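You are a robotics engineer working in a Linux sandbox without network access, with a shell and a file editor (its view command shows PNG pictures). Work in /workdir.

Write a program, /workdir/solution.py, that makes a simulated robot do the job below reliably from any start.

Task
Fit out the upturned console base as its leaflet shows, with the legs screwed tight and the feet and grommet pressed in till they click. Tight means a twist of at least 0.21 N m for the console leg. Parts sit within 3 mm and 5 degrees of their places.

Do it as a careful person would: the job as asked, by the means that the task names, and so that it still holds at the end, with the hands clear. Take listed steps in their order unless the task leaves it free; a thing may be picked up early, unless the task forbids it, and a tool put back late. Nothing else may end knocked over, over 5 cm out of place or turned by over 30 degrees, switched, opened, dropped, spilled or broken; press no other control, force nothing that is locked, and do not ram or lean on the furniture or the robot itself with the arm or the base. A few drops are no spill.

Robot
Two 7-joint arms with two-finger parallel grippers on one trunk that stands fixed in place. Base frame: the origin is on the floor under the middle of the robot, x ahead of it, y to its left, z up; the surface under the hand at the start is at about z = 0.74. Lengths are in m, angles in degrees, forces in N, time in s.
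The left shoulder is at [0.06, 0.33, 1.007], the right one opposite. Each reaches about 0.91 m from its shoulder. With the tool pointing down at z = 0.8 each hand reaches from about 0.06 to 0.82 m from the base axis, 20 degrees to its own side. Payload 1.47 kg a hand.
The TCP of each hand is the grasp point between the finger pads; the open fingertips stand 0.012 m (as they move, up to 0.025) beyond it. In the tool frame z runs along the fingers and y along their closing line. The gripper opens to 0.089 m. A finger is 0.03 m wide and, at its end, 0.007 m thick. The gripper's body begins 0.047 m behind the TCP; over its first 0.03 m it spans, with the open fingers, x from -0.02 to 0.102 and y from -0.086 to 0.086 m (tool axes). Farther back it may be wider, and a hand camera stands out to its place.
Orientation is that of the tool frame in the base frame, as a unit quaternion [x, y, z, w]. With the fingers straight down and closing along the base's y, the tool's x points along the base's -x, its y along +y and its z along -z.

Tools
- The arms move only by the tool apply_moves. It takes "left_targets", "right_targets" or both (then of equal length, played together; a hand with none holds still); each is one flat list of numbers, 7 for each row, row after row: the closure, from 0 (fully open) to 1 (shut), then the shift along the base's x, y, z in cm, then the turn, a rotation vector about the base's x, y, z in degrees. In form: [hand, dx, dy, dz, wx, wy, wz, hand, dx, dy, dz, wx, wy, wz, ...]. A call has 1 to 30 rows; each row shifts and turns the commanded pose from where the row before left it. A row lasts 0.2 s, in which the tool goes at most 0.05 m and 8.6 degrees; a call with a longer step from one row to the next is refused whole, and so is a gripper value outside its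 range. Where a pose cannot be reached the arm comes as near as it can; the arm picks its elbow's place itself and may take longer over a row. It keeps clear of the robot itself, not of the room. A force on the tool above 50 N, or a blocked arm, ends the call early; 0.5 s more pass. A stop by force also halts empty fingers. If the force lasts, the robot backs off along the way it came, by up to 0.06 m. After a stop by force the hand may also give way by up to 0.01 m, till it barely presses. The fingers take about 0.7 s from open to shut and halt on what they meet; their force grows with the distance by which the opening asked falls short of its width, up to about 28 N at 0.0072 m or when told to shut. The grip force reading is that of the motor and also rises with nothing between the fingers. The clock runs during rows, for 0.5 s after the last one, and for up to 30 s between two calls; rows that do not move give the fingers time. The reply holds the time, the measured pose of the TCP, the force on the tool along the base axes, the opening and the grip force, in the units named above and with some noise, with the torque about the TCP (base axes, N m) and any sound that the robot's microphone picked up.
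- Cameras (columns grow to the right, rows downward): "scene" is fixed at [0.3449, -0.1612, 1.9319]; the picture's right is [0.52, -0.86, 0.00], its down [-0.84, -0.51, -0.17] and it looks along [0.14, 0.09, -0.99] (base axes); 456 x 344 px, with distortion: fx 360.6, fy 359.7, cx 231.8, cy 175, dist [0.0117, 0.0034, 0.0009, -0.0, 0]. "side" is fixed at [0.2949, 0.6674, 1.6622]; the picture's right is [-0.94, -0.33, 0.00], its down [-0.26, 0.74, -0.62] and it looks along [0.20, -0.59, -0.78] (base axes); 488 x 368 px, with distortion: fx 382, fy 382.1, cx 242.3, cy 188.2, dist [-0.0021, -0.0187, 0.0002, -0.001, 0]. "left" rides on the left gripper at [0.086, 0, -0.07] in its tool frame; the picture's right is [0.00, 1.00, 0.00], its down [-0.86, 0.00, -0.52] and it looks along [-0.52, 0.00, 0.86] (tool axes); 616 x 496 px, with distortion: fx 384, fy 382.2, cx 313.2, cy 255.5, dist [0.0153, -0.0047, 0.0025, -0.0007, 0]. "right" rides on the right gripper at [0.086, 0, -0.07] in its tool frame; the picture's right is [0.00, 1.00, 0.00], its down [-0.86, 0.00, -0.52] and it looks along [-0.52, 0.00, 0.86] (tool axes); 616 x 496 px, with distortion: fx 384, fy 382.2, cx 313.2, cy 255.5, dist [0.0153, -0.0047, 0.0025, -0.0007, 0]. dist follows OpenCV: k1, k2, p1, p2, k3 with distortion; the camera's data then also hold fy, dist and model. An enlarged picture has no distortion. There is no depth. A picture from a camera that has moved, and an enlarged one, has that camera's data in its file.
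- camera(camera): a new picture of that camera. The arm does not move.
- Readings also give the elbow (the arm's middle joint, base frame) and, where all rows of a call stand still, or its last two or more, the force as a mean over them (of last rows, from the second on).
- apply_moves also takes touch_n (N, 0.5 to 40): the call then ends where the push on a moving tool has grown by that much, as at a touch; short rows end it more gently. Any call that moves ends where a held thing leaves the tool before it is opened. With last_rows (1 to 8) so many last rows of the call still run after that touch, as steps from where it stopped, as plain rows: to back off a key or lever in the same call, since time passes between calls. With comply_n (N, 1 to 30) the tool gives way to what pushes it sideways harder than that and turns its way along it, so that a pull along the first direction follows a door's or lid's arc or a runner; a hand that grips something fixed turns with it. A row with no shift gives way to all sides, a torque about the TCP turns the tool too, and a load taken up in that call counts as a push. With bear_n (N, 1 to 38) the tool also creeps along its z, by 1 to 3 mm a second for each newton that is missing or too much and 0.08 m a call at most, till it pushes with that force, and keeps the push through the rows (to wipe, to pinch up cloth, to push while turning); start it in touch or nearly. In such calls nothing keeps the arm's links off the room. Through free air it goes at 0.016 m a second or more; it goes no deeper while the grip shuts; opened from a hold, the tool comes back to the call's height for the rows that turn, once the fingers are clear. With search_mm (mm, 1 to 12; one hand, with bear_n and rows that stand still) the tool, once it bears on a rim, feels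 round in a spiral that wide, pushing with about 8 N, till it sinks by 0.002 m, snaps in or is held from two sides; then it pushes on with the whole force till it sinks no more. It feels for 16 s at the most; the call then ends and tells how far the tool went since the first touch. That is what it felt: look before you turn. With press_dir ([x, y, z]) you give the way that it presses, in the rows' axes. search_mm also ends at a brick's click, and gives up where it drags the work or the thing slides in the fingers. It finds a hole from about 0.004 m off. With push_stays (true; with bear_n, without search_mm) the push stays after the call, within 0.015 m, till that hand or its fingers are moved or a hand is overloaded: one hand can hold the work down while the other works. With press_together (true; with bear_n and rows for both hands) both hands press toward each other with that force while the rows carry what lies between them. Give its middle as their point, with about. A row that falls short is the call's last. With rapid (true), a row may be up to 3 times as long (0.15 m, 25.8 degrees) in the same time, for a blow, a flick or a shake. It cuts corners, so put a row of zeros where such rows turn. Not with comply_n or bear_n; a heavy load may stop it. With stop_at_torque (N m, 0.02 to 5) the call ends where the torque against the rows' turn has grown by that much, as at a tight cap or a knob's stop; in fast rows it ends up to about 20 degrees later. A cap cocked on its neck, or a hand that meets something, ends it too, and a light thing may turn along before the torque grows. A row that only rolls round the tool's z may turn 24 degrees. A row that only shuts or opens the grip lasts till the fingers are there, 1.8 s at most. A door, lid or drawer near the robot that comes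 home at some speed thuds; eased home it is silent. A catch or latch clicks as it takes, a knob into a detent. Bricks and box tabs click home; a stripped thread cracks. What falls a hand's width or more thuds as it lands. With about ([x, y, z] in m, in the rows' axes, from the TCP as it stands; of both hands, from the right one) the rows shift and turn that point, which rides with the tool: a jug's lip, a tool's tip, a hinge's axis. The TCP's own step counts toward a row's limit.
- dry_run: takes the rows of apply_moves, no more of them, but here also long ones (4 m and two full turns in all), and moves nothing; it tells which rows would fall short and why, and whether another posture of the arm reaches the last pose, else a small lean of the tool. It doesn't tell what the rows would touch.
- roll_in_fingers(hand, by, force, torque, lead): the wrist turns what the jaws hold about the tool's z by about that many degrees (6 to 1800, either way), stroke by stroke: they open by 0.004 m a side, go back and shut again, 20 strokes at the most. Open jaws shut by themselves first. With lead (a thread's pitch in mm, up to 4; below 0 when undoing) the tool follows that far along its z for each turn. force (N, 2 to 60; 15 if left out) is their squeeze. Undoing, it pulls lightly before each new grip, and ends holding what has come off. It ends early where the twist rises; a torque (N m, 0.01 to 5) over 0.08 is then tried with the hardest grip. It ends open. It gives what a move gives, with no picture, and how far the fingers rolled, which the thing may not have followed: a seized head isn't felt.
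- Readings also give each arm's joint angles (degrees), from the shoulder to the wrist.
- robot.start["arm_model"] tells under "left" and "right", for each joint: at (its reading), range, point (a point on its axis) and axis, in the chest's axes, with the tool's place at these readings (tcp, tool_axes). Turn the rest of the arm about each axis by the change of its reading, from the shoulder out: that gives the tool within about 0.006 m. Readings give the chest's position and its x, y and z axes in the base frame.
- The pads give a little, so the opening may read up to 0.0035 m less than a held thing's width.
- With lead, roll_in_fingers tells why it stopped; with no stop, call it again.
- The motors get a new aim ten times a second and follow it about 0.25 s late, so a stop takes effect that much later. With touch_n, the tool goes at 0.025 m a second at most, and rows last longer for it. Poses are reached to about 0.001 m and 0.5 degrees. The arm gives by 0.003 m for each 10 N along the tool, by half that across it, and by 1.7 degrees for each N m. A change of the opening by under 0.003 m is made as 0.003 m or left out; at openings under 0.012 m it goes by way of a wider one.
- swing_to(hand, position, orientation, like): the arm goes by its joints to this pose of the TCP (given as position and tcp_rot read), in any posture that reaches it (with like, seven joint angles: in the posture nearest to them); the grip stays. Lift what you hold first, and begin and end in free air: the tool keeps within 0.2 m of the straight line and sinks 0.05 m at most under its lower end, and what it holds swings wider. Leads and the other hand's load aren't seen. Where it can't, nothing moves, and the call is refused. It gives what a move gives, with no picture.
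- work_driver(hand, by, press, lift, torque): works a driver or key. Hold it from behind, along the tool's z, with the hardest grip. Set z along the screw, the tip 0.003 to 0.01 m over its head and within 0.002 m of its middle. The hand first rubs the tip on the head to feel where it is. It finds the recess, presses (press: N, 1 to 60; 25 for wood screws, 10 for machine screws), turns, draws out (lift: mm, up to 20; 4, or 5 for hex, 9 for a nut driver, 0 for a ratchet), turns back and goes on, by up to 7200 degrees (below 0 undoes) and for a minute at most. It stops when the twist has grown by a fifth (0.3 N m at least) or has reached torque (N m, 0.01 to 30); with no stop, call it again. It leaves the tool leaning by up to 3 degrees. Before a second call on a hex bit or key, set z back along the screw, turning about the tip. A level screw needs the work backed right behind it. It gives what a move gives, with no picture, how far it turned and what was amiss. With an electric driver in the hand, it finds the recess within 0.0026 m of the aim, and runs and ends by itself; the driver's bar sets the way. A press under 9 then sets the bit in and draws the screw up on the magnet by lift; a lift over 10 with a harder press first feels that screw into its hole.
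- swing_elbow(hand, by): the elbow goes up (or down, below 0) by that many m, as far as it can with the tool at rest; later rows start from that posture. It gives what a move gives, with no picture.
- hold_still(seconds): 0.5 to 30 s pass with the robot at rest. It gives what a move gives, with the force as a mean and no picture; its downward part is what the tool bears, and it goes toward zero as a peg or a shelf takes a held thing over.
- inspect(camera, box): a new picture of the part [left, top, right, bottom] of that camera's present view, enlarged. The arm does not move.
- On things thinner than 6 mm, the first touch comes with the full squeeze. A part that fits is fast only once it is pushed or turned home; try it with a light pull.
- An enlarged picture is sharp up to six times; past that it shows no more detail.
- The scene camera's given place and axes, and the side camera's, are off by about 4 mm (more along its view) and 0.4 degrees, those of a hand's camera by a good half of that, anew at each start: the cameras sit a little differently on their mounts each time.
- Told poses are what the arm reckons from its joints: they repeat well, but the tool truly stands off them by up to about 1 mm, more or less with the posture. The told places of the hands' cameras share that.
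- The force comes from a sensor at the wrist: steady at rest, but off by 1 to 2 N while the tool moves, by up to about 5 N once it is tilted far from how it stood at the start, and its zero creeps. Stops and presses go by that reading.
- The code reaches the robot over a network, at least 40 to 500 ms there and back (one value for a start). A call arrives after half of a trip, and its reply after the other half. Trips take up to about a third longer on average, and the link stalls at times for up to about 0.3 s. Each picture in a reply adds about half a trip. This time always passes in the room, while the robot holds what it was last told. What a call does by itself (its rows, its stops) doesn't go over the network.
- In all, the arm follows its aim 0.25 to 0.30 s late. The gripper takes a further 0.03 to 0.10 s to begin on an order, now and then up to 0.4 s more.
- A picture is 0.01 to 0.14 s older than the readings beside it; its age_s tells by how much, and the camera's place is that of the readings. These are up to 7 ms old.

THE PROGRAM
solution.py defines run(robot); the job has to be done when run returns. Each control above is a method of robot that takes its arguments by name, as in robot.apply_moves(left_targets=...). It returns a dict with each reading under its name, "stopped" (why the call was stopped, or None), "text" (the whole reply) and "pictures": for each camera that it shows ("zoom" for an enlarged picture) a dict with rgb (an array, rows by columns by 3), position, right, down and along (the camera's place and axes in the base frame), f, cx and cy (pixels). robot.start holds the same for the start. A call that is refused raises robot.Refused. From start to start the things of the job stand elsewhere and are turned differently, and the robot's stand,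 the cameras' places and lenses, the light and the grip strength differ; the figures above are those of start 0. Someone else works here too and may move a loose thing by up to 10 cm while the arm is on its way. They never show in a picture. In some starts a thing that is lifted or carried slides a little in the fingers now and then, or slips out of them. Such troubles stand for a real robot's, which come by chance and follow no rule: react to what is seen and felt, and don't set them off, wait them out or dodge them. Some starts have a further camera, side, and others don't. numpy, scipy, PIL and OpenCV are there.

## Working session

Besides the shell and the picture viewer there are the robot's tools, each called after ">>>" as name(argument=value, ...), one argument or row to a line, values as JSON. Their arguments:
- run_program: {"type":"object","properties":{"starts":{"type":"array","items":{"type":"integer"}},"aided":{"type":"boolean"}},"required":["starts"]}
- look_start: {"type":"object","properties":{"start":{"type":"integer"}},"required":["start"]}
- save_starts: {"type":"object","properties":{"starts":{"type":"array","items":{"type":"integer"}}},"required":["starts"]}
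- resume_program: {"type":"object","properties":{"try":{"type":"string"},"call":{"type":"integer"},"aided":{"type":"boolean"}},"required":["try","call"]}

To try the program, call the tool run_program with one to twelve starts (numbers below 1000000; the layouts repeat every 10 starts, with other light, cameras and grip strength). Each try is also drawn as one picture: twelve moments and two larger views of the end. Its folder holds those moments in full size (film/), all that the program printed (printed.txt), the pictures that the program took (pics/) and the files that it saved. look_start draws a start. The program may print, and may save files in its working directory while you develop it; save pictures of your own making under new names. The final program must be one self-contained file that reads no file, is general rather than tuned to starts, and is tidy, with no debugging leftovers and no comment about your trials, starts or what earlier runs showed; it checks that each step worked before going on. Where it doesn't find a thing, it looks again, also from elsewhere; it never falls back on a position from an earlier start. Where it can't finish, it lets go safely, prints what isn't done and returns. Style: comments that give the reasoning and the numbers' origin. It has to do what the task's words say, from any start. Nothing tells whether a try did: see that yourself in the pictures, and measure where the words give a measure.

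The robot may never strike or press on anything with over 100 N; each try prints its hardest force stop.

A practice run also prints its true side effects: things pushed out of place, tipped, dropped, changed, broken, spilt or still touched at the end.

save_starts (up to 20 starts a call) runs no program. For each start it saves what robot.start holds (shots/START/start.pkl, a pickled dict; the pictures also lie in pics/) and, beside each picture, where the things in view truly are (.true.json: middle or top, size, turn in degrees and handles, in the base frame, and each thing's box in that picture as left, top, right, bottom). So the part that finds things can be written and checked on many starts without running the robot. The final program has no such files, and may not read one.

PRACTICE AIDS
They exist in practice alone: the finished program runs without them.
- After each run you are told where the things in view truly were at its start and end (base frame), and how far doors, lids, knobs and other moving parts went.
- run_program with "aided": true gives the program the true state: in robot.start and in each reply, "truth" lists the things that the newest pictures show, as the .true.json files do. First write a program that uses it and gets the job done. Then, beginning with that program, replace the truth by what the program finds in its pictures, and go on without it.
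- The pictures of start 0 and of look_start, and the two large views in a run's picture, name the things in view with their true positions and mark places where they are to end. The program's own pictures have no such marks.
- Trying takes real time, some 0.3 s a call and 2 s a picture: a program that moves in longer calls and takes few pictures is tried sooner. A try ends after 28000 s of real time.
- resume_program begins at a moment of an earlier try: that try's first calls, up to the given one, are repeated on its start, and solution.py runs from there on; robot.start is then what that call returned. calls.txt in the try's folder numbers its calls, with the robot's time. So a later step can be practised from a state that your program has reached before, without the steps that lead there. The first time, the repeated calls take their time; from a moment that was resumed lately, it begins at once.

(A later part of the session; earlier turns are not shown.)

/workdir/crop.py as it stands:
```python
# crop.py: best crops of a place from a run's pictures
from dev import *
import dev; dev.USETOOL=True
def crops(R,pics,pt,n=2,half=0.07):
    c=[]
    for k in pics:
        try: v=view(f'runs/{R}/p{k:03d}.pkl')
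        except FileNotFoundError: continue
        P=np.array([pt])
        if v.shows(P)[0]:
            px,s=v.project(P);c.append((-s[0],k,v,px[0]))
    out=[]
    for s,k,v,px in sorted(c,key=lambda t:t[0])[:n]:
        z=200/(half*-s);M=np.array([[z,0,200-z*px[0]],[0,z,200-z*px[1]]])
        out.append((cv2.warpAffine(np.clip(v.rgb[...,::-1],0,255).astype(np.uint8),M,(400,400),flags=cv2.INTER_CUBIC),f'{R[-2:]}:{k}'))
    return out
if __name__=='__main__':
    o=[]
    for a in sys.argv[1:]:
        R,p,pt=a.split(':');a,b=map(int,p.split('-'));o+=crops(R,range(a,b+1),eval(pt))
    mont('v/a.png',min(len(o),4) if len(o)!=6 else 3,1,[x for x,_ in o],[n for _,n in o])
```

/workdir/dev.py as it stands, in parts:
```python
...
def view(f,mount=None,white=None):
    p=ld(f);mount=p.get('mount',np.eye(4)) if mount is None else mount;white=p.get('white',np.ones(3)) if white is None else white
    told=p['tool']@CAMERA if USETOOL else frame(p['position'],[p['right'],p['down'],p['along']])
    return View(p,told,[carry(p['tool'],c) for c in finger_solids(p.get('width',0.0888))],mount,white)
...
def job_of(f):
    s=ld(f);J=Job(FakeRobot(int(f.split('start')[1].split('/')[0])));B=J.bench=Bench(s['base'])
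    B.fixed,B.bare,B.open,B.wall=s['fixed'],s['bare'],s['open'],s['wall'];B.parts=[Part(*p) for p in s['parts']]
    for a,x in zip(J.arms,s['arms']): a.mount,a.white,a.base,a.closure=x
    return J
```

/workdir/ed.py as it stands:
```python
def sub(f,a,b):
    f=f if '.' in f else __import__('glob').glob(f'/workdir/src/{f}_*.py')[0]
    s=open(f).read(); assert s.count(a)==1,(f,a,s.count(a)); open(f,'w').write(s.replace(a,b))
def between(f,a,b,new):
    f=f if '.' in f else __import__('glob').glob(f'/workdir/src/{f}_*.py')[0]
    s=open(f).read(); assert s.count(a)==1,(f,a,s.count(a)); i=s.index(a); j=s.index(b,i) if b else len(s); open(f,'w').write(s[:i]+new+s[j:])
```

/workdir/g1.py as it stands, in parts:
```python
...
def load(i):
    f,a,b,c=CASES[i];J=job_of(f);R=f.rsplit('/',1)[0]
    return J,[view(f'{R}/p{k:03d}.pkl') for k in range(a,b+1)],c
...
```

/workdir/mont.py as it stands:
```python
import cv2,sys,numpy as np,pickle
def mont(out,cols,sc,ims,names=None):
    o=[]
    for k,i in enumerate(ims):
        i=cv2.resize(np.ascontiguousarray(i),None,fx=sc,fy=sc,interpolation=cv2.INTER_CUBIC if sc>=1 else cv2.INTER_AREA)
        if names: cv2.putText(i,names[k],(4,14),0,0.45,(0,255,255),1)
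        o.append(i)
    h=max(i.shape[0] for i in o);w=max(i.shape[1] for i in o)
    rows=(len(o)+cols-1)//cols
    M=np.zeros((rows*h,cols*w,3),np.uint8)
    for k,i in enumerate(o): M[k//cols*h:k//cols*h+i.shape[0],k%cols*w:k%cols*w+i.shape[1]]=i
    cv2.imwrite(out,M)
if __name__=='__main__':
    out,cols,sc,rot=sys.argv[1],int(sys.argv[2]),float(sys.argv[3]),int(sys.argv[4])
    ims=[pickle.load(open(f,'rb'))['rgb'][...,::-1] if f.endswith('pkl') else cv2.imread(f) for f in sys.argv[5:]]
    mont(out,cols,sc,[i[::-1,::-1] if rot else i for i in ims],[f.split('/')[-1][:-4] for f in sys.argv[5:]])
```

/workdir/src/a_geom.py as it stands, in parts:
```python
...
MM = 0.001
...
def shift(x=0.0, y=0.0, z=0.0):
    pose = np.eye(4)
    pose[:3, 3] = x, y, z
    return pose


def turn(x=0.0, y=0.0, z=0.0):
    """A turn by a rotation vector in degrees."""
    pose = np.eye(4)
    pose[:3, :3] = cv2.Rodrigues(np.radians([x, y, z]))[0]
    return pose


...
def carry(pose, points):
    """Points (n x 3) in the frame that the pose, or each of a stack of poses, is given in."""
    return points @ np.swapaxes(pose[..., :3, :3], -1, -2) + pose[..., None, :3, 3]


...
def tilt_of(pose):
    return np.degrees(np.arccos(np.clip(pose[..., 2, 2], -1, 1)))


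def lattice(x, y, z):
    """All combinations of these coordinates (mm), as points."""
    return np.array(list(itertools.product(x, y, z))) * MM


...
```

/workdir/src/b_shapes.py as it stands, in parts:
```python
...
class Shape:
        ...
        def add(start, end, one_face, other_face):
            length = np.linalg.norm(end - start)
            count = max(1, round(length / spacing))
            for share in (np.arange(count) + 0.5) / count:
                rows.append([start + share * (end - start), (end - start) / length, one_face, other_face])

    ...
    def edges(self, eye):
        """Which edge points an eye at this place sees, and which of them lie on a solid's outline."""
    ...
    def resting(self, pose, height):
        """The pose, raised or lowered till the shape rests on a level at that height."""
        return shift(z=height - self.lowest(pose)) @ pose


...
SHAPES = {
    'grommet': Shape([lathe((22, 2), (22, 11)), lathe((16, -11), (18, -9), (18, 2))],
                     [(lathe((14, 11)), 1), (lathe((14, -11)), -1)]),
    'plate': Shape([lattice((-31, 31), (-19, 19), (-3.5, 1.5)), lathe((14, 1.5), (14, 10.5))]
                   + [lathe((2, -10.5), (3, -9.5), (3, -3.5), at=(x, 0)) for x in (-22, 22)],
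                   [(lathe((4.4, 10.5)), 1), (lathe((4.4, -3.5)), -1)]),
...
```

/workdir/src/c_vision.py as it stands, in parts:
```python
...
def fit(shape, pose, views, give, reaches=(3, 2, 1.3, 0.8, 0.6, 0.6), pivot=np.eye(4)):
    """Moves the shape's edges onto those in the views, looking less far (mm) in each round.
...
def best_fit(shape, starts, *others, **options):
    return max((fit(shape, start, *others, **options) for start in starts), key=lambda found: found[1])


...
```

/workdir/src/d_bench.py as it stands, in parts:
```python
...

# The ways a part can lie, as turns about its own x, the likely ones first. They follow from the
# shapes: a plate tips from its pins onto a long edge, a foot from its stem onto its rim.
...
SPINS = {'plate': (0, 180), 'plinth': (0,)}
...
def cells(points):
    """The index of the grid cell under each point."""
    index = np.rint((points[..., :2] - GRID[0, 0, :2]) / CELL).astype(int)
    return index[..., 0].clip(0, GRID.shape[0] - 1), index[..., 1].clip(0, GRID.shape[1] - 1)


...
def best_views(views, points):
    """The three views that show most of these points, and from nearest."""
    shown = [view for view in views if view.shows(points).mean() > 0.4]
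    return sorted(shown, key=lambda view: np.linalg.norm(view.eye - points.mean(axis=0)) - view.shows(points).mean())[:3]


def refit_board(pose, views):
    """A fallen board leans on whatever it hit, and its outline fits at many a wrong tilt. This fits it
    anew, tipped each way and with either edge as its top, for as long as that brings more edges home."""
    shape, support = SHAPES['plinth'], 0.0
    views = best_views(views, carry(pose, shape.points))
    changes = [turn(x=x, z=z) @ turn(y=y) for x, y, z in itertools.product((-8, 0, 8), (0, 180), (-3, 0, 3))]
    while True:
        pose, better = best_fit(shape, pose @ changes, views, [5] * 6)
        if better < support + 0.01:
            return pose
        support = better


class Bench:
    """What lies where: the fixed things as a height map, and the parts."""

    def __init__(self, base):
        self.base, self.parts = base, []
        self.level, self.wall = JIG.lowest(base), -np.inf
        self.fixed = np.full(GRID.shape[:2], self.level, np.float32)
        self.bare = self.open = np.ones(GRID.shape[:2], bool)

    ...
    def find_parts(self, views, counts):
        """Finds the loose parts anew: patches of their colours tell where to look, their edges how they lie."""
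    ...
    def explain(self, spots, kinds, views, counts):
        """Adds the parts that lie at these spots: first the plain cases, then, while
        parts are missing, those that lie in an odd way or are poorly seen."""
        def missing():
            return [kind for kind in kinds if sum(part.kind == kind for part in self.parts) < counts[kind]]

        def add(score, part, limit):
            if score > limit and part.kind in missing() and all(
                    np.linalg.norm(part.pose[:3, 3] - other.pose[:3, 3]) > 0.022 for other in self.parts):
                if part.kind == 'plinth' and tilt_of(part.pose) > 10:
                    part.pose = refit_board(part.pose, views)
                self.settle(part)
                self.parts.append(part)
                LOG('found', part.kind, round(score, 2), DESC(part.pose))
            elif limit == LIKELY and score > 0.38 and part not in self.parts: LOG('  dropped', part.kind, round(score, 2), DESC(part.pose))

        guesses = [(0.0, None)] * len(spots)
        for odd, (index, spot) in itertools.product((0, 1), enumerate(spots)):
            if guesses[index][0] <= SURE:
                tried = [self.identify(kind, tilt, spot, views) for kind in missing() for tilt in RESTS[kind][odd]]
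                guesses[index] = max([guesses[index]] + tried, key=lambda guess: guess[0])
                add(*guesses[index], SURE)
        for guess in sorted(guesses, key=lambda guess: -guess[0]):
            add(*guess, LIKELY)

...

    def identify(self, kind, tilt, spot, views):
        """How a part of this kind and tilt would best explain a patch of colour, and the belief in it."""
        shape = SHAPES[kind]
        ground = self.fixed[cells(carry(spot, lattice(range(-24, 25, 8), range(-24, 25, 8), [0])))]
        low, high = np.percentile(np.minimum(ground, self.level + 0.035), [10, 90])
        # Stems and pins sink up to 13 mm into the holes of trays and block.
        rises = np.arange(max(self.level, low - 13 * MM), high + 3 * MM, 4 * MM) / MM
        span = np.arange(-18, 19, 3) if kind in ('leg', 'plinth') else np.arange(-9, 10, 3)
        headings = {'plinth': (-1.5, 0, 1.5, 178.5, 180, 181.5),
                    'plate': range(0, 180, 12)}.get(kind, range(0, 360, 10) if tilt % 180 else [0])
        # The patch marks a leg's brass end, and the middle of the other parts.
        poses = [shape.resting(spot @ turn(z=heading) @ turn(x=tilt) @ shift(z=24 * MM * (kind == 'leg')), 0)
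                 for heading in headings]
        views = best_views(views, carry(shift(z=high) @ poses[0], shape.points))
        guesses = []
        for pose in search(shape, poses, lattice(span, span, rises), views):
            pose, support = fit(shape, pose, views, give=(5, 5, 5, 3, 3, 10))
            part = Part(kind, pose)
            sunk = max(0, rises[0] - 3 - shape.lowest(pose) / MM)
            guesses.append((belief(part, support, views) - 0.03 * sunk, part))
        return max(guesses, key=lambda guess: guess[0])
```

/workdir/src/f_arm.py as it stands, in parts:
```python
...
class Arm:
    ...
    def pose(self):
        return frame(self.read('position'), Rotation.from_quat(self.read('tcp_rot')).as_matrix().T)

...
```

```bash
cd /workdir; cat > h2.py <<'E'
# hard detection cases: (run, state call, kind)
import dev
from dev import *
dev.USETOOL=True
KIND={'cable grommet': 'grommet', 'leg plate': 'plate', 'console leg': 'leg', 'plinth board': 'plinth', 'glide foot': 'foot'}
def surveys(R):
    """(state file, picture numbers) of each survey after a trouble"""
    out=[];cur=[]
    for f in sorted(glob.glob(f'{R}/p*.pkl')):
        p=pickle.load(open(f,'rb'))
        if abs(p['tool'][2,3]-1.05)<0.005 and 'dist' in p: cur.append((int(f[-7:-4]),p['call']))
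        elif cur: out.append(cur);cur=[]
    if cur: out.append(cur)
    st=sorted(int(f.split('state')[1][:-3]) for f in glob.glob(f'{R}/state*.gz'))
    return [(f'{R}/state{max(s for s in st if s<c[0][1])}.gz',[k for k,_ in c]) for c in out if c[0][1]>st[0]]
def truths(R,pics):
    T={}
    for k in pics:
        for t in pickle.load(open(f'{R}/p{k:03d}.pkl','rb'))['truth'] or []:
            if t['name'] in KIND: T[t.get('id') or (t['name'],tuple(np.round(t['centre'],2)))]=t
    return list(T.values())
if __name__=='__main__':
    S=[]
    for R in sorted(glob.glob('runs/028*')):
        for f,pics in surveys(R): S.append((f,pics,truths(R,pics)))
    pickle.dump(S,open('v/surveys.pk','wb'));print(len(S));print(S[0][2][0])
    print([(i,f[14:16],p[0],len(p)) for i,(f,p,_) in enumerate(S)])
E
python h2.py; grep -B6 "leg slipped" runs/028_start75/log.txt | grep -v STOPPED | cut -d' ' -f3- | cut -c1-150
```

```text
75
{'name': 'leg plate', 'centre': [0.54, -0.115, 0.773], 'size': [0.062, 0.038, 0.021], 'yaw': -89.0, 'tilt': 0, 'foot_top_z': [0.763, 0.784]}
[(0, '70', 57, 12), (1, '70', 88, 12), (2, '70', 110, 12), (3, '70', 151, 12), (4, '70', 178, 12), (5, '71', 29, 12), (6, '71', 55, 12), (7, '71', 137, 12), (8, '71', 169, 12), (9, '71', 191, 12), (10, '72', 41, 12), (11, '72', 71, 24), (12, '72', 104, 24), (13, '72', 137, 24), (14, '72', 194, 12), (15, '72', 222, 12), (16, '72', 248, 12), (17, '72', 270, 12), (18, '72', 302, 12), (19, '72', 319, 12), (20, '73', 37, 12), (21, '73', 57, 12), (22, '73', 102, 12), (23, '73', 150, 24), (24, '73', 184, 12), (25, '73', 215, 24), (26, '73', 250, 24), (27, '73', 285, 24), (28, '73', 311, 24), (29, '73', 337, 24), (30, '73', 363, 24), (31, '73', 389, 24), (32, '74', 29, 12), (33, '74', 55, 12), (34, '74', 70, 12), (35, '74', 85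, 12), (36, '74', 100, 12), (37, '74', 115, 12), (38, '75', 29, 12), (39, '75', 62, 12), (40, '75', 91, 24), (41, '75', 120, 24), (42, '75', 148, 24), (43, '75', 189, 24), (44, '75', 218, 24), (45, '75', 260, 24), (46, '75', 286, 24), (47, '75', 312, 24), (48, '75', 338, 24), (49, '75', 364, 24), (50, '76', 29, 12), (51, '76', 55, 12), (52, '76', 76, 12), (53, '76', 102, 12), (54, '76', 117, 12), (55, '76', 139, 12), (56, '76', 154, 12), (57, '76', 169, 12), (58, '76', 191, 12), (59, '76', 226, 24), (60, '76', 259, 24), (61, '76', 285, 24), (62, '76', 311, 24), (63, '76', 337, 24), (64, '76', 363, 24), (65, '77', 33, 12), (66, '77', 56, 12), (67, '77', 72, 12), (68, '77', 110, 12), (69, '77', 136, 24), (70, '77', 176, 24), (71, '77', 202, 24), (72, '77', 228, 12), (73, '77', 245, 24), (74, '77', 271, 24)]
p115 study [ 833.9 -299.1 756.2] h-132.4 t89.9 support 0.89 belief 0.89 err [ 0.9 -0.1 0.2] dt -0
p116 study [ 833.7 -299. 756.3] h-132.4 t89.9 support 0.89 belief 0.90 err [ 0.7 -0. 0.3] dt -0
p116 choose far right leg right [ 833.7 -299. 756.3] h-132.4 t90.0 onto_bench cost 7.6 w32/52 bite7 pitch60 lean30 slope0 h138 2
p116 grip 32.0 [-0.6 -0.1 -0.3][-0.2 0.3 -0.1] [0. 0.5 0.4]
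p117 hold [ 0.1 0.2 -0.4][ 0. -0. 0.1] support 0.91 err [ 0.3 0.6 -0. ] dt -0
p117 TROUBLE the leg slipped out of the right hand < persist _fill2 fill deliver set_down bring travel move rows call
--
p143 choose far right leg right [ 834.1 -279.8 757.7] h-134.7 t90.0 onto_bench cost 7.7 w32/52 bite7 pitch-45 lean45 slope0 h-45 5
p144 study [ 833.7 -279.6 757.4] h-134.6 t94.6 support 0.80 belief 0.83 err [-0.3 1.4 1.4] dt 5
p145 study [ 834.2 -280.3 754.8] h-134.8 t92.1 support 0.81 belief 0.87 err [ 0.2 0.7 -1.2] dt 2
p145 choose far right leg right [ 834.2 -280.3 755.9] h-134.8 t90.0 onto_bench cost 8.2 w32/52 bite3 pitch-45 lean45 slope0 h-45 6
p145 grip 32.0 [ 0.1 0. -1. ][ 0.5 -0.2 0.3] [0. 0.4 0.9]
p145 TROUBLE the leg slipped out of the right hand < persist _fill2 fill deliver pick_up move rows call
--
p184 choose near right leg right [ 400. -160. 770.9] h-105.0 t0.0 into_seat cost -1.5 w32/52 bite13 pitch0 lean0 slope0 h30 1
p185 study [ 398.8 -160.5 770.4] h-105.3 t0.2 support 0.87 belief 0.73 err [-0.2 0.5 0.4] dt 0
p186 study [ 398.7 -160.8 769.4] h-106.3 t0.0 support 0.85 belief 0.71 err [-0.3 0.2 -0.6] dt 0
p186 choose near right leg right [ 398.7 -160.8 769.9] h103.7 t0.0 into_seat cost -1.5 w32/52 bite13 pitch0 lean0 slope0 h29 1
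p186 grip 32.0 [ 0.4 -0.2 -0.5][-0.2 0.2 -0.2] [-0.2 0.5 0. ]
p186 TROUBLE the leg slipped out of the right hand < persist _fill2 fill deliver pick_up move rows call
```

```bash
cd /workdir; cat > h3.py <<'E'
# h3.py i j k...: detection regression on the surveys
from h2 import *
S=pickle.load(open('v/surveys.pk','rb'))
def load(i):
    f,pics,T=S[i];J=job_of(f);R=f.rsplit('/',1)[0]
    return J,[view(f'{R}/p{k:03d}.pkl') for k in pics],T
def mid(p): return (p.pose@shift(y=0.026*(p.kind=='plinth')))[:3,3]
def judge(B,T):
    bad=[];used=set()
    for t in T:
        k=KIND[t['name']];P=[p for p in B.parts if p.kind==k]
        p=min(P,key=lambda p:np.linalg.norm(mid(p)-t['centre']),default=None);d=np.linalg.norm(mid(p)-t['centre'])/MM if p else 999
        if d<25: used.add(p)
        if d>5 or (abs(tilt_of(p.pose)-t['tilt'])>10): bad.append(f"{k} {t['centre']} t{t['tilt']}: "+(f"{d:.0f}mm t{tilt_of(p.pose):.0f}" if d<25 else 'MISSED'))
    bad+=[f'FALSE {p.kind} {mid(p)}' for p in B.parts if p not in used and not p.fitted]
    return bad
if __name__=='__main__':
    if not os.environ.get('V'): dev.LOG=lambda *a:None
    for i in eval(sys.argv[1]):
        J,views,T=load(i);t0=time.time();J.bench.find_parts(views,J.counts);b=judge(J.bench,T)
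        if b or os.environ.get('V'): print(i,S[i][0][14:16],f'{S[i][1][0]}-{S[i][1][-1]}',f'{time.time()-t0:.0f}s',b,flush=True)
E
cat > reg.sh <<'E'
SK="(28,29,30,31,46,47,48,49,61,62,63,64,74)"
OMP_NUM_THREADS=1 python h3.py "[i for i in range(0,len(S),2) if i not in $SK]" > v/r1.txt 2>&1 &
OMP_NUM_THREADS=1 python h3.py "[i for i in range(1,len(S),2) if i not in $SK]" > v/r2.txt 2>&1; wait
sort -n v/r1.txt v/r2.txt | tr -d "'" | cut -c1-220
E
time bash reg.sh
```

```text
6 71 55-66 5s [foot [0.414, 0.063, 0.753] t35: 2mm t6]
7 71 137-148 5s [foot [0.414, 0.063, 0.753] t35: 2mm t5]
10 72 41-52 7s [grommet [0.461, -0.092, 0.758] t161: 2mm t176]
11 72 71-94 6s [leg [0.786, 0.109, 0.756] t90: MISSED]
12 72 104-127 6s [leg [0.786, 0.109, 0.756] t90: MISSED]
23 73 150-173 6s [foot [0.765, 0.098, 0.753] t35: 2mm t6]
24 73 184-195 4s [foot [0.765, 0.098, 0.753] t35: 1mm t8]
25 73 215-238 5s [foot [0.765, 0.098, 0.753] t35: 3mm t0, foot [0.583, 0.059, 0.783] t35: MISSED]
26 73 250-273 6s [foot [0.583, 0.059, 0.783] t35: MISSED]
27 73 285-308 6s [foot [0.583, 0.059, 0.783] t35: MISSED]
33 74 55-66 6s [plate [0.548, -0.223, 0.762] t180: 4mm t0]
34 74 70-81 6s [plate [0.548, -0.223, 0.762] t180: 4mm t0]
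35 74 85-96 6s [FALSE plinth [0.62 0.42 0.77], FALSE plinth [ 0.62 -0.46  0.77], FALSE leg [ 0.43 -0.24  0.76], FALSE leg [0.66 0.24 0.77], FALSE leg [ 0.62 -0.2   0.77], FALSE leg [0.61 0.23 0.77], FALSE plate [ 0.55 -0
36 74 100-111 6s [plate [0.547, -0.222, 0.762] t180: 3mm t0]
37 74 115-126 6s [plate [0.543, -0.216, 0.762] t180: 3mm t0]
38 75 29-40 4s [FALSE plinth [0.62 0.42 0.78], FALSE plinth [ 0.62 -0.46  0.77], FALSE leg [ 0.57 -0.31  0.77], FALSE leg [0.78 0.14 0.76], FALSE leg [ 0.83 -0.3   0.76], FALSE leg [0.76 0.25 0.76], FALSE grommet [ 0.71 
40 75 91-114 5s [leg [0.616, 0.14, 0.772] t45: MISSED]
41 75 120-143 5s [leg [0.616, 0.14, 0.772] t45: MISSED]
42 75 148-171 4s [leg [0.616, 0.14, 0.772] t45: MISSED]
43 75 189-212 4s [leg [0.613, 0.139, 0.772] t45: MISSED]
44 75 218-241 4s [leg [0.613, 0.139, 0.772] t45: MISSED]
45 75 260-283 4s [leg [0.61, 0.139, 0.772] t44: MISSED]
53 76 102-113 10s [plate [0.553, 0.175, 0.771] t31: 3mm t180]
54 76 117-128 10s [plate [0.553, 0.175, 0.771] t31: 8mm t175]
55 76 139-150 11s [plate [0.553, 0.175, 0.771] t31: 2mm t174]
56 76 154-165 11s [plate [0.553, 0.175, 0.771] t31: 8mm t180]
59 76 226-249 4s [leg [0.471, -0.045, 0.769] t126: MISSED]
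60 76 259-282 4s [leg [0.471, -0.045, 0.769] t126: MISSED]
69 77 136-159 4s [leg [0.571, 0.092, 0.786] t90: MISSED]
70 77 176-199 4s [leg [0.57, 0.092, 0.786] t90: MISSED]
71 77 202-225 4s [leg [0.57, 0.092, 0.786] t90: MISSED]
73 77 245-268 3s [leg [0.253, 0.649, 0.016] t90: MISSED]
real	2m44.030s
user	5m8.043s
sys	0m5.204s
```

```bash
cd /workdir; python - <<'E'
from crop import *
o=[]
for R,a,b,pt,n in [('72',71,94,(0.786,0.109,0.756),2),('73',285,308,(0.583,0.059,0.783),2),('74',55,66,(0.548,-0.223,0.762),1),('75',91,114,(0.616,0.14,0.772),2),('76',102,113,(0.553,0.175,0.771),1),('76',226,249,(0.471,-0.045,0.769),2),('77',136,159,(0.571,0.092,0.786),2)]:
    o+=crops('028_start'+R,range(a,b+1),pt,n)
mont('v/a.png',4,0.8,[x for x,_ in o],[n for _,n in o])
E
```

```text
(no output)
```

View /workdir/v/a.png

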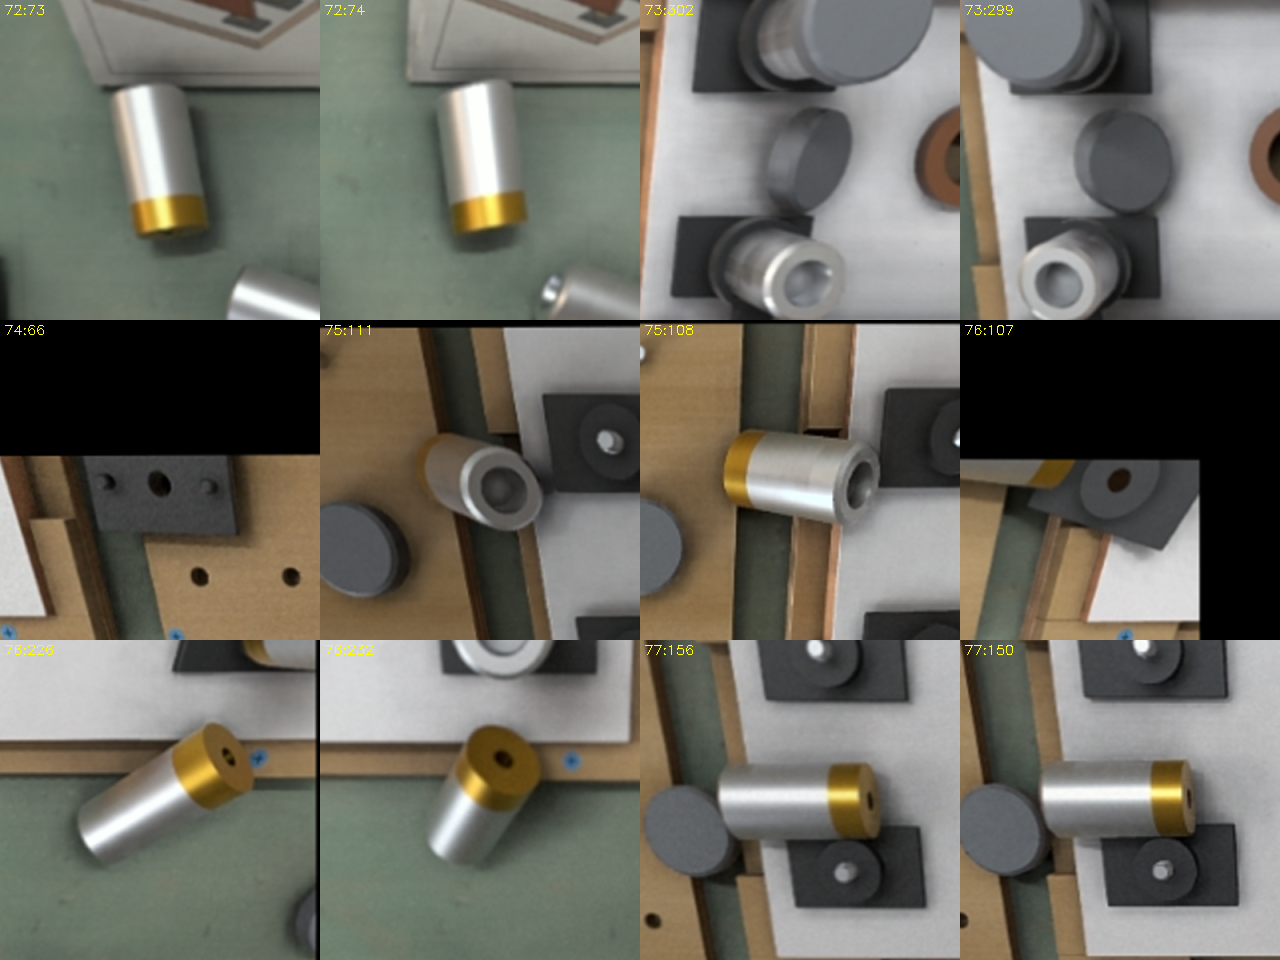

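```bash
cd /workdir; python - <<'E'
from ed import *
between('d',"# The ways a part can lie","PAINT =",
'''# The usual ways that a part lies: a plate tips from its pins onto a long edge, a foot from its stem onto its rim.
RESTS = {kind: [turn(x=tilt) for tilt in tilts] for kind, tilts in
         {'grommet': (0, 180), 'plate': (0, 23, 180), 'leg': (0, 90), 'plinth': (0,), 'foot': (0, 35, 180)}.items()}
# A fallen part may lean at any tilt, a plate about either of its edges.
LEANS = {kind: [turn(x=tilt) @ turn(z=spin) for tilt in range(0, 181, 18)
                for spin in {'plate': (0, 90), 'plinth': (0, 180)}.get(kind, [0])] for kind in SHAPES}
''')
between('d',"def refit_board(","class Bench:",
'''def refit(shape, pose, views):
    """An outline fits fairly well at many a wrong tilt, and upside down. This fits the shape anew,
    tipped each way by 10 mm at its rim and turned over, for as long as that clearly gains."""
    tips = np.diag([np.degrees(10 * MM / np.linalg.norm(np.cross(shape.corners, axis), axis=1).max()) for axis in np.eye(3)])
    changes = [turn(*tip) @ turn(y=over) for tip in (*tips, *-tips, (0, 0, 0)) for over in (0, 180)]
    pose, support = fit(shape, pose, views, [5] * 6)
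    while (found := best_fit(shape, pose @ changes, views, [5] * 6))[1] > support + 0.02:
        pose, support = found
    return pose, support


''')
sub('d',"""                if part.kind == 'plinth' and tilt_of(part.pose) > 10:
                    part.pose = refit_board(part.pose, views)
""","""                part.pose = refit(part.shape, part.pose, best_views(views, carry(part.pose, part.shape.points)))[0]
""")
sub('d',"for odd, (index, spot) in itertools.product((0, 1), enumerate(spots)):","for lies, (index, spot) in itertools.product((RESTS, LEANS), enumerate(spots)):")
sub('d',"self.identify(kind, tilt, spot, views) for kind in missing() for tilt in RESTS[kind][odd]]","self.identify(kind, lie, spot, views) for kind in missing() for lie in lies[kind]]")
between('d',"    def identify(self","        views = best_views(views, carry(shift(z=high)",
'''    def identify(self, kind, lie, spot, views):
        """How a part of this kind that lies this way would best explain a patch of colour, and the belief in it."""
        shape, long = SHAPES[kind], kind in ('leg', 'plinth')
        span = np.arange(-18, 19, 3) if long else np.arange(-9, 10, 3)
        ground = self.fixed[cells(carry(spot, lattice(3 * span, 3 * span, [0])))]
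        low, high = np.percentile(np.minimum(ground, self.level + 0.035), [10, 90])
        # Stems and pins sink up to 13 mm into the holes of trays and block.
        rises = np.arange(max(self.level, low - 13 * MM), high + 3 * MM, 4 * MM) / MM
        headings = (-1.5, 0, 1.5, 178.5, 180, 181.5) if kind == 'plinth' else range(0, 360, 10)
        if kind not in SPINS and abs(lie[2, 2]) > 0.99:
            headings = [0]
        # The patch marks a leg's brass end, and the middle of the other parts.
        poses = [shape.resting(spot @ turn(z=heading) @ lie @ shift(z=24 * MM * (kind == 'leg')), 0) for heading in headings]
''')
sub('h3.py',"if p not in used and not p.fitted]","if p not in used and not p.fitted and T]")
E
time bash reg.sh
```

```text
13 72 137-160 26s [foot [0.397, -0.064, 0.751] t0: 1mm t11]
25 73 215-238 17s [foot [0.583, 0.059, 0.783] t35: MISSED]
26 73 250-273 17s [foot [0.583, 0.059, 0.783] t35: MISSED]
27 73 285-308 19s [foot [0.583, 0.059, 0.783] t35: MISSED]
32 74 29-40 25s [foot [0.803, -0.339, 0.751] t0: 6mm t35]
37 74 115-126 15s [foot [0.803, -0.339, 0.751] t0: 2mm t14]
65 77 33-44 12s [grommet [0.409, -0.033, 0.751] t180: 1mm t6]
69 77 136-159 14s [leg [0.571, 0.092, 0.786] t90: MISSED]
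70 77 176-199 12s [leg [0.57, 0.092, 0.786] t90: MISSED]
71 77 202-225 12s [leg [0.57, 0.092, 0.786] t90: MISSED]
73 77 245-268 6s [leg [0.253, 0.649, 0.016] t90: MISSED]
real	8m59.999s
user	17m7.316s
sys	0m5.084s
```

```bash
cd /workdir && ls && wc -l src/*.py && cat src/d_bench.py
```

```text
ba.py
build.py
c1.py
c2.py
c3.py
c4.py
c5.py
c6.py
c7.py
crop.py
dev.py
ed.py
f1.py
g1.py
g2.py
g3.py
g4.py
g5.py
g6.py
h1.py
h2.py
h3.py
hooks.py
ins.py
lg.sh
lib0.py
mc.py
mont.py
ov_arm.py
p1.py
pics
reg.sh
resume.py
runs
sh.py
shots
solution.py
src
src_bak1
start0
stress.py
t1.py
t2.py
t3.py
t4.py
t5.py
t6.py
t7.py
t8.py
t9.py
tr.py
v
why.py
x.py
   77 src/a_geom.py
   94 src/arm0.py
  107 src/b_shapes.py
  186 src/c_vision.py
  262 src/d_bench.py
  113 src/e_hand.py
  215 src/f_arm.py
  150 src/g_plan.py
  417 src/h_job.py
 1621 total
# ---------------------------------------------------------------- the bench

CELL = 2 * MM
GRID = np.dstack(np.meshgrid(np.arange(0.0, 1.1, CELL), np.arange(-0.8, 0.8, CELL), 0.0, indexing='ij'))
JIG = Shape([lattice((-106, 106), (-156, 156), (-30, -6))], spacing=1.0)

# The usual ways that a part lies: a plate tips from its pins onto a long edge, a foot from its stem onto its rim.
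RESTS = {kind: [turn(x=tilt) for tilt in tilts] for kind, tilts in
         {'grommet': (0, 180), 'plate': (0, 23, 180), 'leg': (0, 90), 'plinth': (0,), 'foot': (0, 35, 180)}.items()}
# A fallen part may lean at any tilt, a plate about either of its edges.
LEANS = {kind: [turn(x=tilt) @ turn(z=spin) for tilt in range(0, 181, 18)
                for spin in {'plate': (0, 90), 'plinth': (0, 180)}.get(kind, [0])] for kind in SHAPES}
PAINT = {'grommet': ['red'], 'plate': ['dark', 'light'], 'leg': ['brass', 'dark', 'light', 'red'],
         'plinth': ['red', 'dark', 'light'], 'foot': ['dark', 'light']}
# The turns about its own z that leave a part as it is; the other kinds are round.
SPINS = {'plate': (0, 180), 'plinth': (0,)}
# Beliefs in a part: enough to go by, and enough to look no further.
LIKELY, SURE = 0.45, 0.63


@dataclass(eq=False)
class Part:
    kind: str
    pose: np.ndarray
    fitted: bool = False

    @property
    def shape(self):
        return SHAPES[self.kind]


def cells(points):
    """The index of the grid cell under each point."""
    index = np.rint((points[..., :2] - GRID[0, 0, :2]) / CELL).astype(int)
    return index[..., 0].clip(0, GRID.shape[0] - 1), index[..., 1].clip(0, GRID.shape[1] - 1)


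def widened(heights, margin):
    size = 2 * round(margin / CELL) + 1
    return cv2.dilate(heights.astype(np.float32), cv2.getStructuringElement(cv2.MORPH_ELLIPSE, (size, size)))


def patches(mask):
    """The convex outline (column, row) of each connected patch of a grid mask, the largest first."""
    contours = cv2.findContours(mask.astype(np.uint8), cv2.RETR_EXTERNAL, cv2.CHAIN_APPROX_SIMPLE)[0]
    return sorted(map(cv2.convexHull, contours), key=cv2.contourArea, reverse=True)


def rectangle(outline, height):
    """The rectangle round a patch: its pose, with x along it, its length and its width."""
    (column, row), (width, length), angle = cv2.minAreaRect(outline)
    middle = GRID[0, 0] + [row * CELL, column * CELL, height]
    return shift(*middle) @ turn(z=90 * (width > length) - angle), max(width, length) * CELL, min(width, length) * CELL


def plan_view(views, height, known=()):
    """For each colour, the share of the views that show it over each cell at this height, past
    the parts that are known. The views agree on a thing only at its true height."""
    total, count = np.zeros((*GRID.shape[:2], len(COLOURS)), np.float32), 1e-6
    solids = [carry(part.pose, corners) for part in known for corners in part.shape.solids]
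    for view in views:
        pixels = view.project(GRID + height * UP)[0]
        hidden = cv2.dilate(view.silhouette(solids, np.eye(4)), np.ones((5, 5)))
        shown = sample(view.clear * (1 - hidden), pixels)[..., None]
        total, count = total + shown * sample(view.colours, pixels), count + shown
    return dict(zip(COLOURS, np.moveaxis(total / count, 2, 0)))


def stamp(heights, shape, pose):
    """Raises a height map to the top of the shape."""
    for corners, planes in zip(shape.solids, shape.planes):
        rows, columns = cells(carry(pose, corners))
        window = slice(rows.min(), rows.max() + 1), slice(columns.min(), columns.max() + 1)
        planes = planes @ inverse(pose)
        rise = planes[:, 2] + 1e-9
        crossing = -(GRID[window] @ planes[:, :3].T + planes[:, 3]) / rise
        top, bottom = crossing[..., rise > 0].min(axis=2), crossing[..., rise < 0].max(axis=2)
        heights[window] = np.maximum(heights[window], np.where(top > bottom, top, 0))


def headroom(heights, poses, points):
    """For each pose, how far the points that it carries stay above a height map."""
    def lowest(poses, points):
        placed = carry(poses, points)
        return (placed[..., 2] - heights[cells(placed)]).min(axis=1)

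    poses = np.reshape(poses, (-1, 4, 4))
    room = lowest(poses, points[::13])
    # Only poses that a few of the points have not ruled out are worth all of them.
    for batch in np.array_split(np.flatnonzero(room > 0), 1 + len(poses) // 200):
        room[batch] = lowest(poses[batch], points)
    return room


def belief(part, support, views):
    """How well (0 to 1) the views bear a part out: half by the support of its edges,
    half by how much more of its colours lies within its outline than just round it."""
    within, around = [], []
    for view in views:
        mask = view.silhouette(part.shape.solids, part.pose)
        band = cv2.dilate(mask, np.ones((round(15 * view.zoom),) * 2)) - cv2.dilate(mask, np.ones((3, 3)))
        within.append(view.colours[mask * view.clear > 0])
        around.append(view.colours[band * view.clear > 0])
    if min(sum(map(len, within)), sum(map(len, around))) == 0:
        return 0.0
    excess = np.vstack(within).mean(axis=0) - np.vstack(around).mean(axis=0)
    return (support + sum(max(0, excess[COLOURS.index(name)]) for name in PAINT[part.kind])) / 2


def best_views(views, points):
    """The three views that show most of these points, and from nearest."""
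    shown = [view for view in views if view.shows(points).mean() > 0.4]
    return sorted(shown, key=lambda view: np.linalg.norm(view.eye - points.mean(axis=0)) - view.shows(points).mean())[:3]


def refit(shape, pose, views):
    """An outline fits fairly well at many a wrong tilt, and upside down. This fits the shape anew,
    tipped each way by 10 mm at its rim and turned over, for as long as that clearly gains."""
    tips = np.diag([np.degrees(10 * MM / np.linalg.norm(np.cross(shape.corners, axis), axis=1).max()) for axis in np.eye(3)])
    changes = [turn(*tip) @ turn(y=over) for tip in (*tips, *-tips, (0, 0, 0)) for over in (0, 180)]
    pose, support = fit(shape, pose, views, [5] * 6)
    while (found := best_fit(shape, pose @ changes, views, [5] * 6))[1] > support + 0.02:
        pose, support = found
    return pose, support


class Bench:
    """What lies where: the fixed things as a height map, and the parts."""

    def __init__(self, base):
        self.base, self.parts = base, []
        self.level, self.wall = JIG.lowest(base), -np.inf
        self.fixed = np.full(GRID.shape[:2], self.level, np.float32)
        self.bare = self.open = np.ones(GRID.shape[:2], bool)

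    def relief(self, without=None):
        heights = self.fixed.copy()
        for part in self.parts:
            if part is not without:
                stamp(heights, part.shape, part.pose)
        return heights

    def loose(self, kind):
        return [part for part in self.parts if part.kind == kind and not part.fitted]

    def settle(self, part):
        """Evens out the scatter of a fit: a part that is within 4 degrees of upright or level is so,
        and it does not sink into what it lies on. A round part's x is laid level."""
        axis, tilt = part.pose[:3, 2], tilt_of(part.pose)
        heading = np.degrees(np.arctan2(axis[0], -axis[1]))
        spin = 0 if part.kind not in SPINS else heading_of(turn(x=-tilt) @ turn(z=-heading) @ part.pose)
        square = 90 * round(tilt / 90)
        pose = shift(*part.pose[:3, 3]) @ turn(z=heading) @ turn(x=square if abs(tilt - square) < 4 else tilt) @ turn(z=spin)
        body = carry(pose, part.shape.solids[0])
        sunk = max(self.level - part.shape.lowest(pose), self.fixed[cells(body)].min() - body[:, 2].min())
        part.pose = shift(z=max(0, sunk - MM)) @ pose

    def map_fixtures(self, views):
        ground, trays = plan_view(views, self.level), plan_view(views, self.level + 14 * MM)
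        top = cv2.fillConvexPoly(np.zeros(GRID.shape[:2], np.uint8), patches(ground['green'] > 0.5)[0], 1) > 0
        heights = np.zeros(GRID.shape[:2], np.float32)
        for outline in patches(ndimage.binary_opening(top & (trays['wood'] > 0.6))):
            # Trays are 12 mm high, the small block and the rails 16 mm; anything smaller is a stain.
            area = cv2.contourArea(outline) * CELL ** 2
            if area > 0.03 ** 2:
                cv2.fillConvexPoly(heights, outline, 0.012 if area > 0.1 ** 2 else 0.016)
        for outline in patches((heights > 0) & (trays['dark'] + trays['light'] > 0.3)):
            # Steel pegs stand 8 mm out of the trays.
            if cv2.contourArea(outline) * CELL ** 2 < 0.011 ** 2:
                cv2.circle(heights, np.rint(outline.mean(axis=(0, 1))).astype(int).tolist(), 2, 0.020, -1)

        # The leaflet is the one wide thing behind the base. It leans back by 28 degrees and is 0.28 m high.
        covered = top & (ground['green'] + ground['wood'] < 0.3) & (GRID[..., 0] > self.base[0, 3] + 0.15)
        leaflet = np.maximum.accumulate(ndimage.binary_opening(covered, np.ones((15, 75))), axis=0)
        heights = np.maximum(heights, np.minimum(1.9 * CELL * np.cumsum(leaflet, axis=0), 0.3))
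        # A wall stands 10 mm from the bench's right end.
        self.wall = np.median(GRID[0, np.argmax(top[top.any(axis=1)], axis=1), 1]) - 0.010
        heights[:, GRID[0, :, 1] < self.wall] = 2.0

        self.fixed = heights + self.level
        stamp(self.fixed, JIG, self.base)
        stamp(self.fixed, BASE, self.base)
        self.open = widened(~top | leaflet, 8 * MM) == 0
        self.bare = self.open & (self.fixed < self.level + MM)

    def find_parts(self, views, counts):
        """Finds the loose parts anew: patches of their colours tell where to look, their edges how they lie."""
        self.parts = [part for part in self.parts if part.fitted]
        plans = [plan_view(views, self.level + height * MM, self.parts) for height in (12, 26, 42, 64)]
        on_base = np.zeros(GRID.shape[:2])
        stamp(on_base, JIG, self.base)
        for plan in plans:
            # Glare can make a dark part look light; on the white base only dark tells.
            plan['light'] *= on_base == 0
            plan['grey'] = plan['dark'] + plan['light']

        # A standing board shows its red top edge, a fallen one its white inner face or its red outer one.
        for marks in (plans[3]['red'], plans[1]['light'], plans[0]['red']):
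            strips = [rectangle(outline, 0) for outline in patches(self.vacant() & (marks > 0.55))[:6]]
            # A strip that is too short may be either end of a board; a mere line is the base's own edging.
            self.explain([pose @ shift(x=end * (0.27 - length) / 2) for pose, length, width in strips
                          if length > 0.12 and width > 3 * MM
                          for end in ((0,) if length > 0.24 else (0, 1, -1))], ['plinth'], views, counts)
        for colour, size, share, kinds in (('brass', 8, 0.06, ['leg']), ('red', 15, 0.1, ['grommet']),
                                           ('grey', 14, 0.18, ['foot', 'plate'])):
            blobs = [cv2.GaussianBlur(marks, (0, 0), size * MM / CELL) - cv2.GaussianBlur(marks, (0, 0), 3 * size * MM / CELL)
                     for marks in np.array([plan[colour] for plan in plans[:3]]) * self.vacant()]
            blobs = np.max(blobs, axis=0)
            peaks = (blobs > share) & (blobs == widened(blobs, 0.016))
            self.explain([shift(*spot) for spot in GRID[peaks][np.argsort(-blobs[peaks])[:12]]], kinds, views, counts)

    def explain(self, spots, kinds, views, counts):
        """Adds the parts that lie at these spots: first the plain cases, then, while
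        parts are missing, those that lie in an odd way or are poorly seen."""
        def missing():
            return [kind for kind in kinds if sum(part.kind == kind for part in self.parts) < counts[kind]]

        def add(score, part, limit):
            if score > limit and part.kind in missing() and all(
                    np.linalg.norm(part.pose[:3, 3] - other.pose[:3, 3]) > 0.022 for other in self.parts):
                part.pose = refit(part.shape, part.pose, best_views(views, carry(part.pose, part.shape.points)))[0]
                self.settle(part)
                self.parts.append(part)
                LOG('found', part.kind, round(score, 2), DESC(part.pose))
            elif limit == LIKELY and score > 0.38 and part not in self.parts: LOG('  dropped', part.kind, round(score, 2), DESC(part.pose))

        guesses = [(0.0, None)] * len(spots)
        for lies, (index, spot) in itertools.product((RESTS, LEANS), enumerate(spots)):
            if guesses[index][0] <= SURE:
                tried = [self.identify(kind, lie, spot, views) for kind in missing() for lie in lies[kind]]
                guesses[index] = max([guesses[index]] + tried, key=lambda guess: guess[0])
                add(*guesses[index], SURE)
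        for guess in sorted(guesses, key=lambda guess: -guess[0]):
            add(*guess, LIKELY)

    def vacant(self):
        """Where a part that isn't known yet may lie."""
        return self.open & (widened(self.relief() > self.fixed, 4 * MM) == 0)

    def identify(self, kind, lie, spot, views):
        """How a part of this kind that lies this way would best explain a patch of colour, and the belief in it."""
        shape, long = SHAPES[kind], kind in ('leg', 'plinth')
        span = np.arange(-18, 19, 3) if long else np.arange(-9, 10, 3)
        ground = self.fixed[cells(carry(spot, lattice(3 * span, 3 * span, [0])))]
        low, high = np.percentile(np.minimum(ground, self.level + 0.035), [10, 90])
        # Stems and pins sink up to 13 mm into the holes of trays and block.
        rises = np.arange(max(self.level, low - 13 * MM), high + 3 * MM, 4 * MM) / MM
        headings = (-1.5, 0, 1.5, 178.5, 180, 181.5) if kind == 'plinth' else range(0, 360, 10)
        if kind not in SPINS and abs(lie[2, 2]) > 0.99:
            headings = [0]
        # The patch marks a leg's brass end, and the middle of the other parts.
        poses = [shape.resting(spot @ turn(z=heading) @ lie @ shift(z=24 * MM * (kind == 'leg')), 0) for heading in headings]
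        views = best_views(views, carry(shift(z=high) @ poses[0], shape.points))
        guesses = []
        for pose in search(shape, poses, lattice(span, span, rises), views):
            pose, support = fit(shape, pose, views, give=(5, 5, 5, 3, 3, 10))
            part = Part(kind, pose)
            sunk = max(0, rises[0] - 3 - shape.lowest(pose) / MM)
            guesses.append((belief(part, support, views) - 0.03 * sunk, part))
        return max(guesses, key=lambda guess: guess[0])
```

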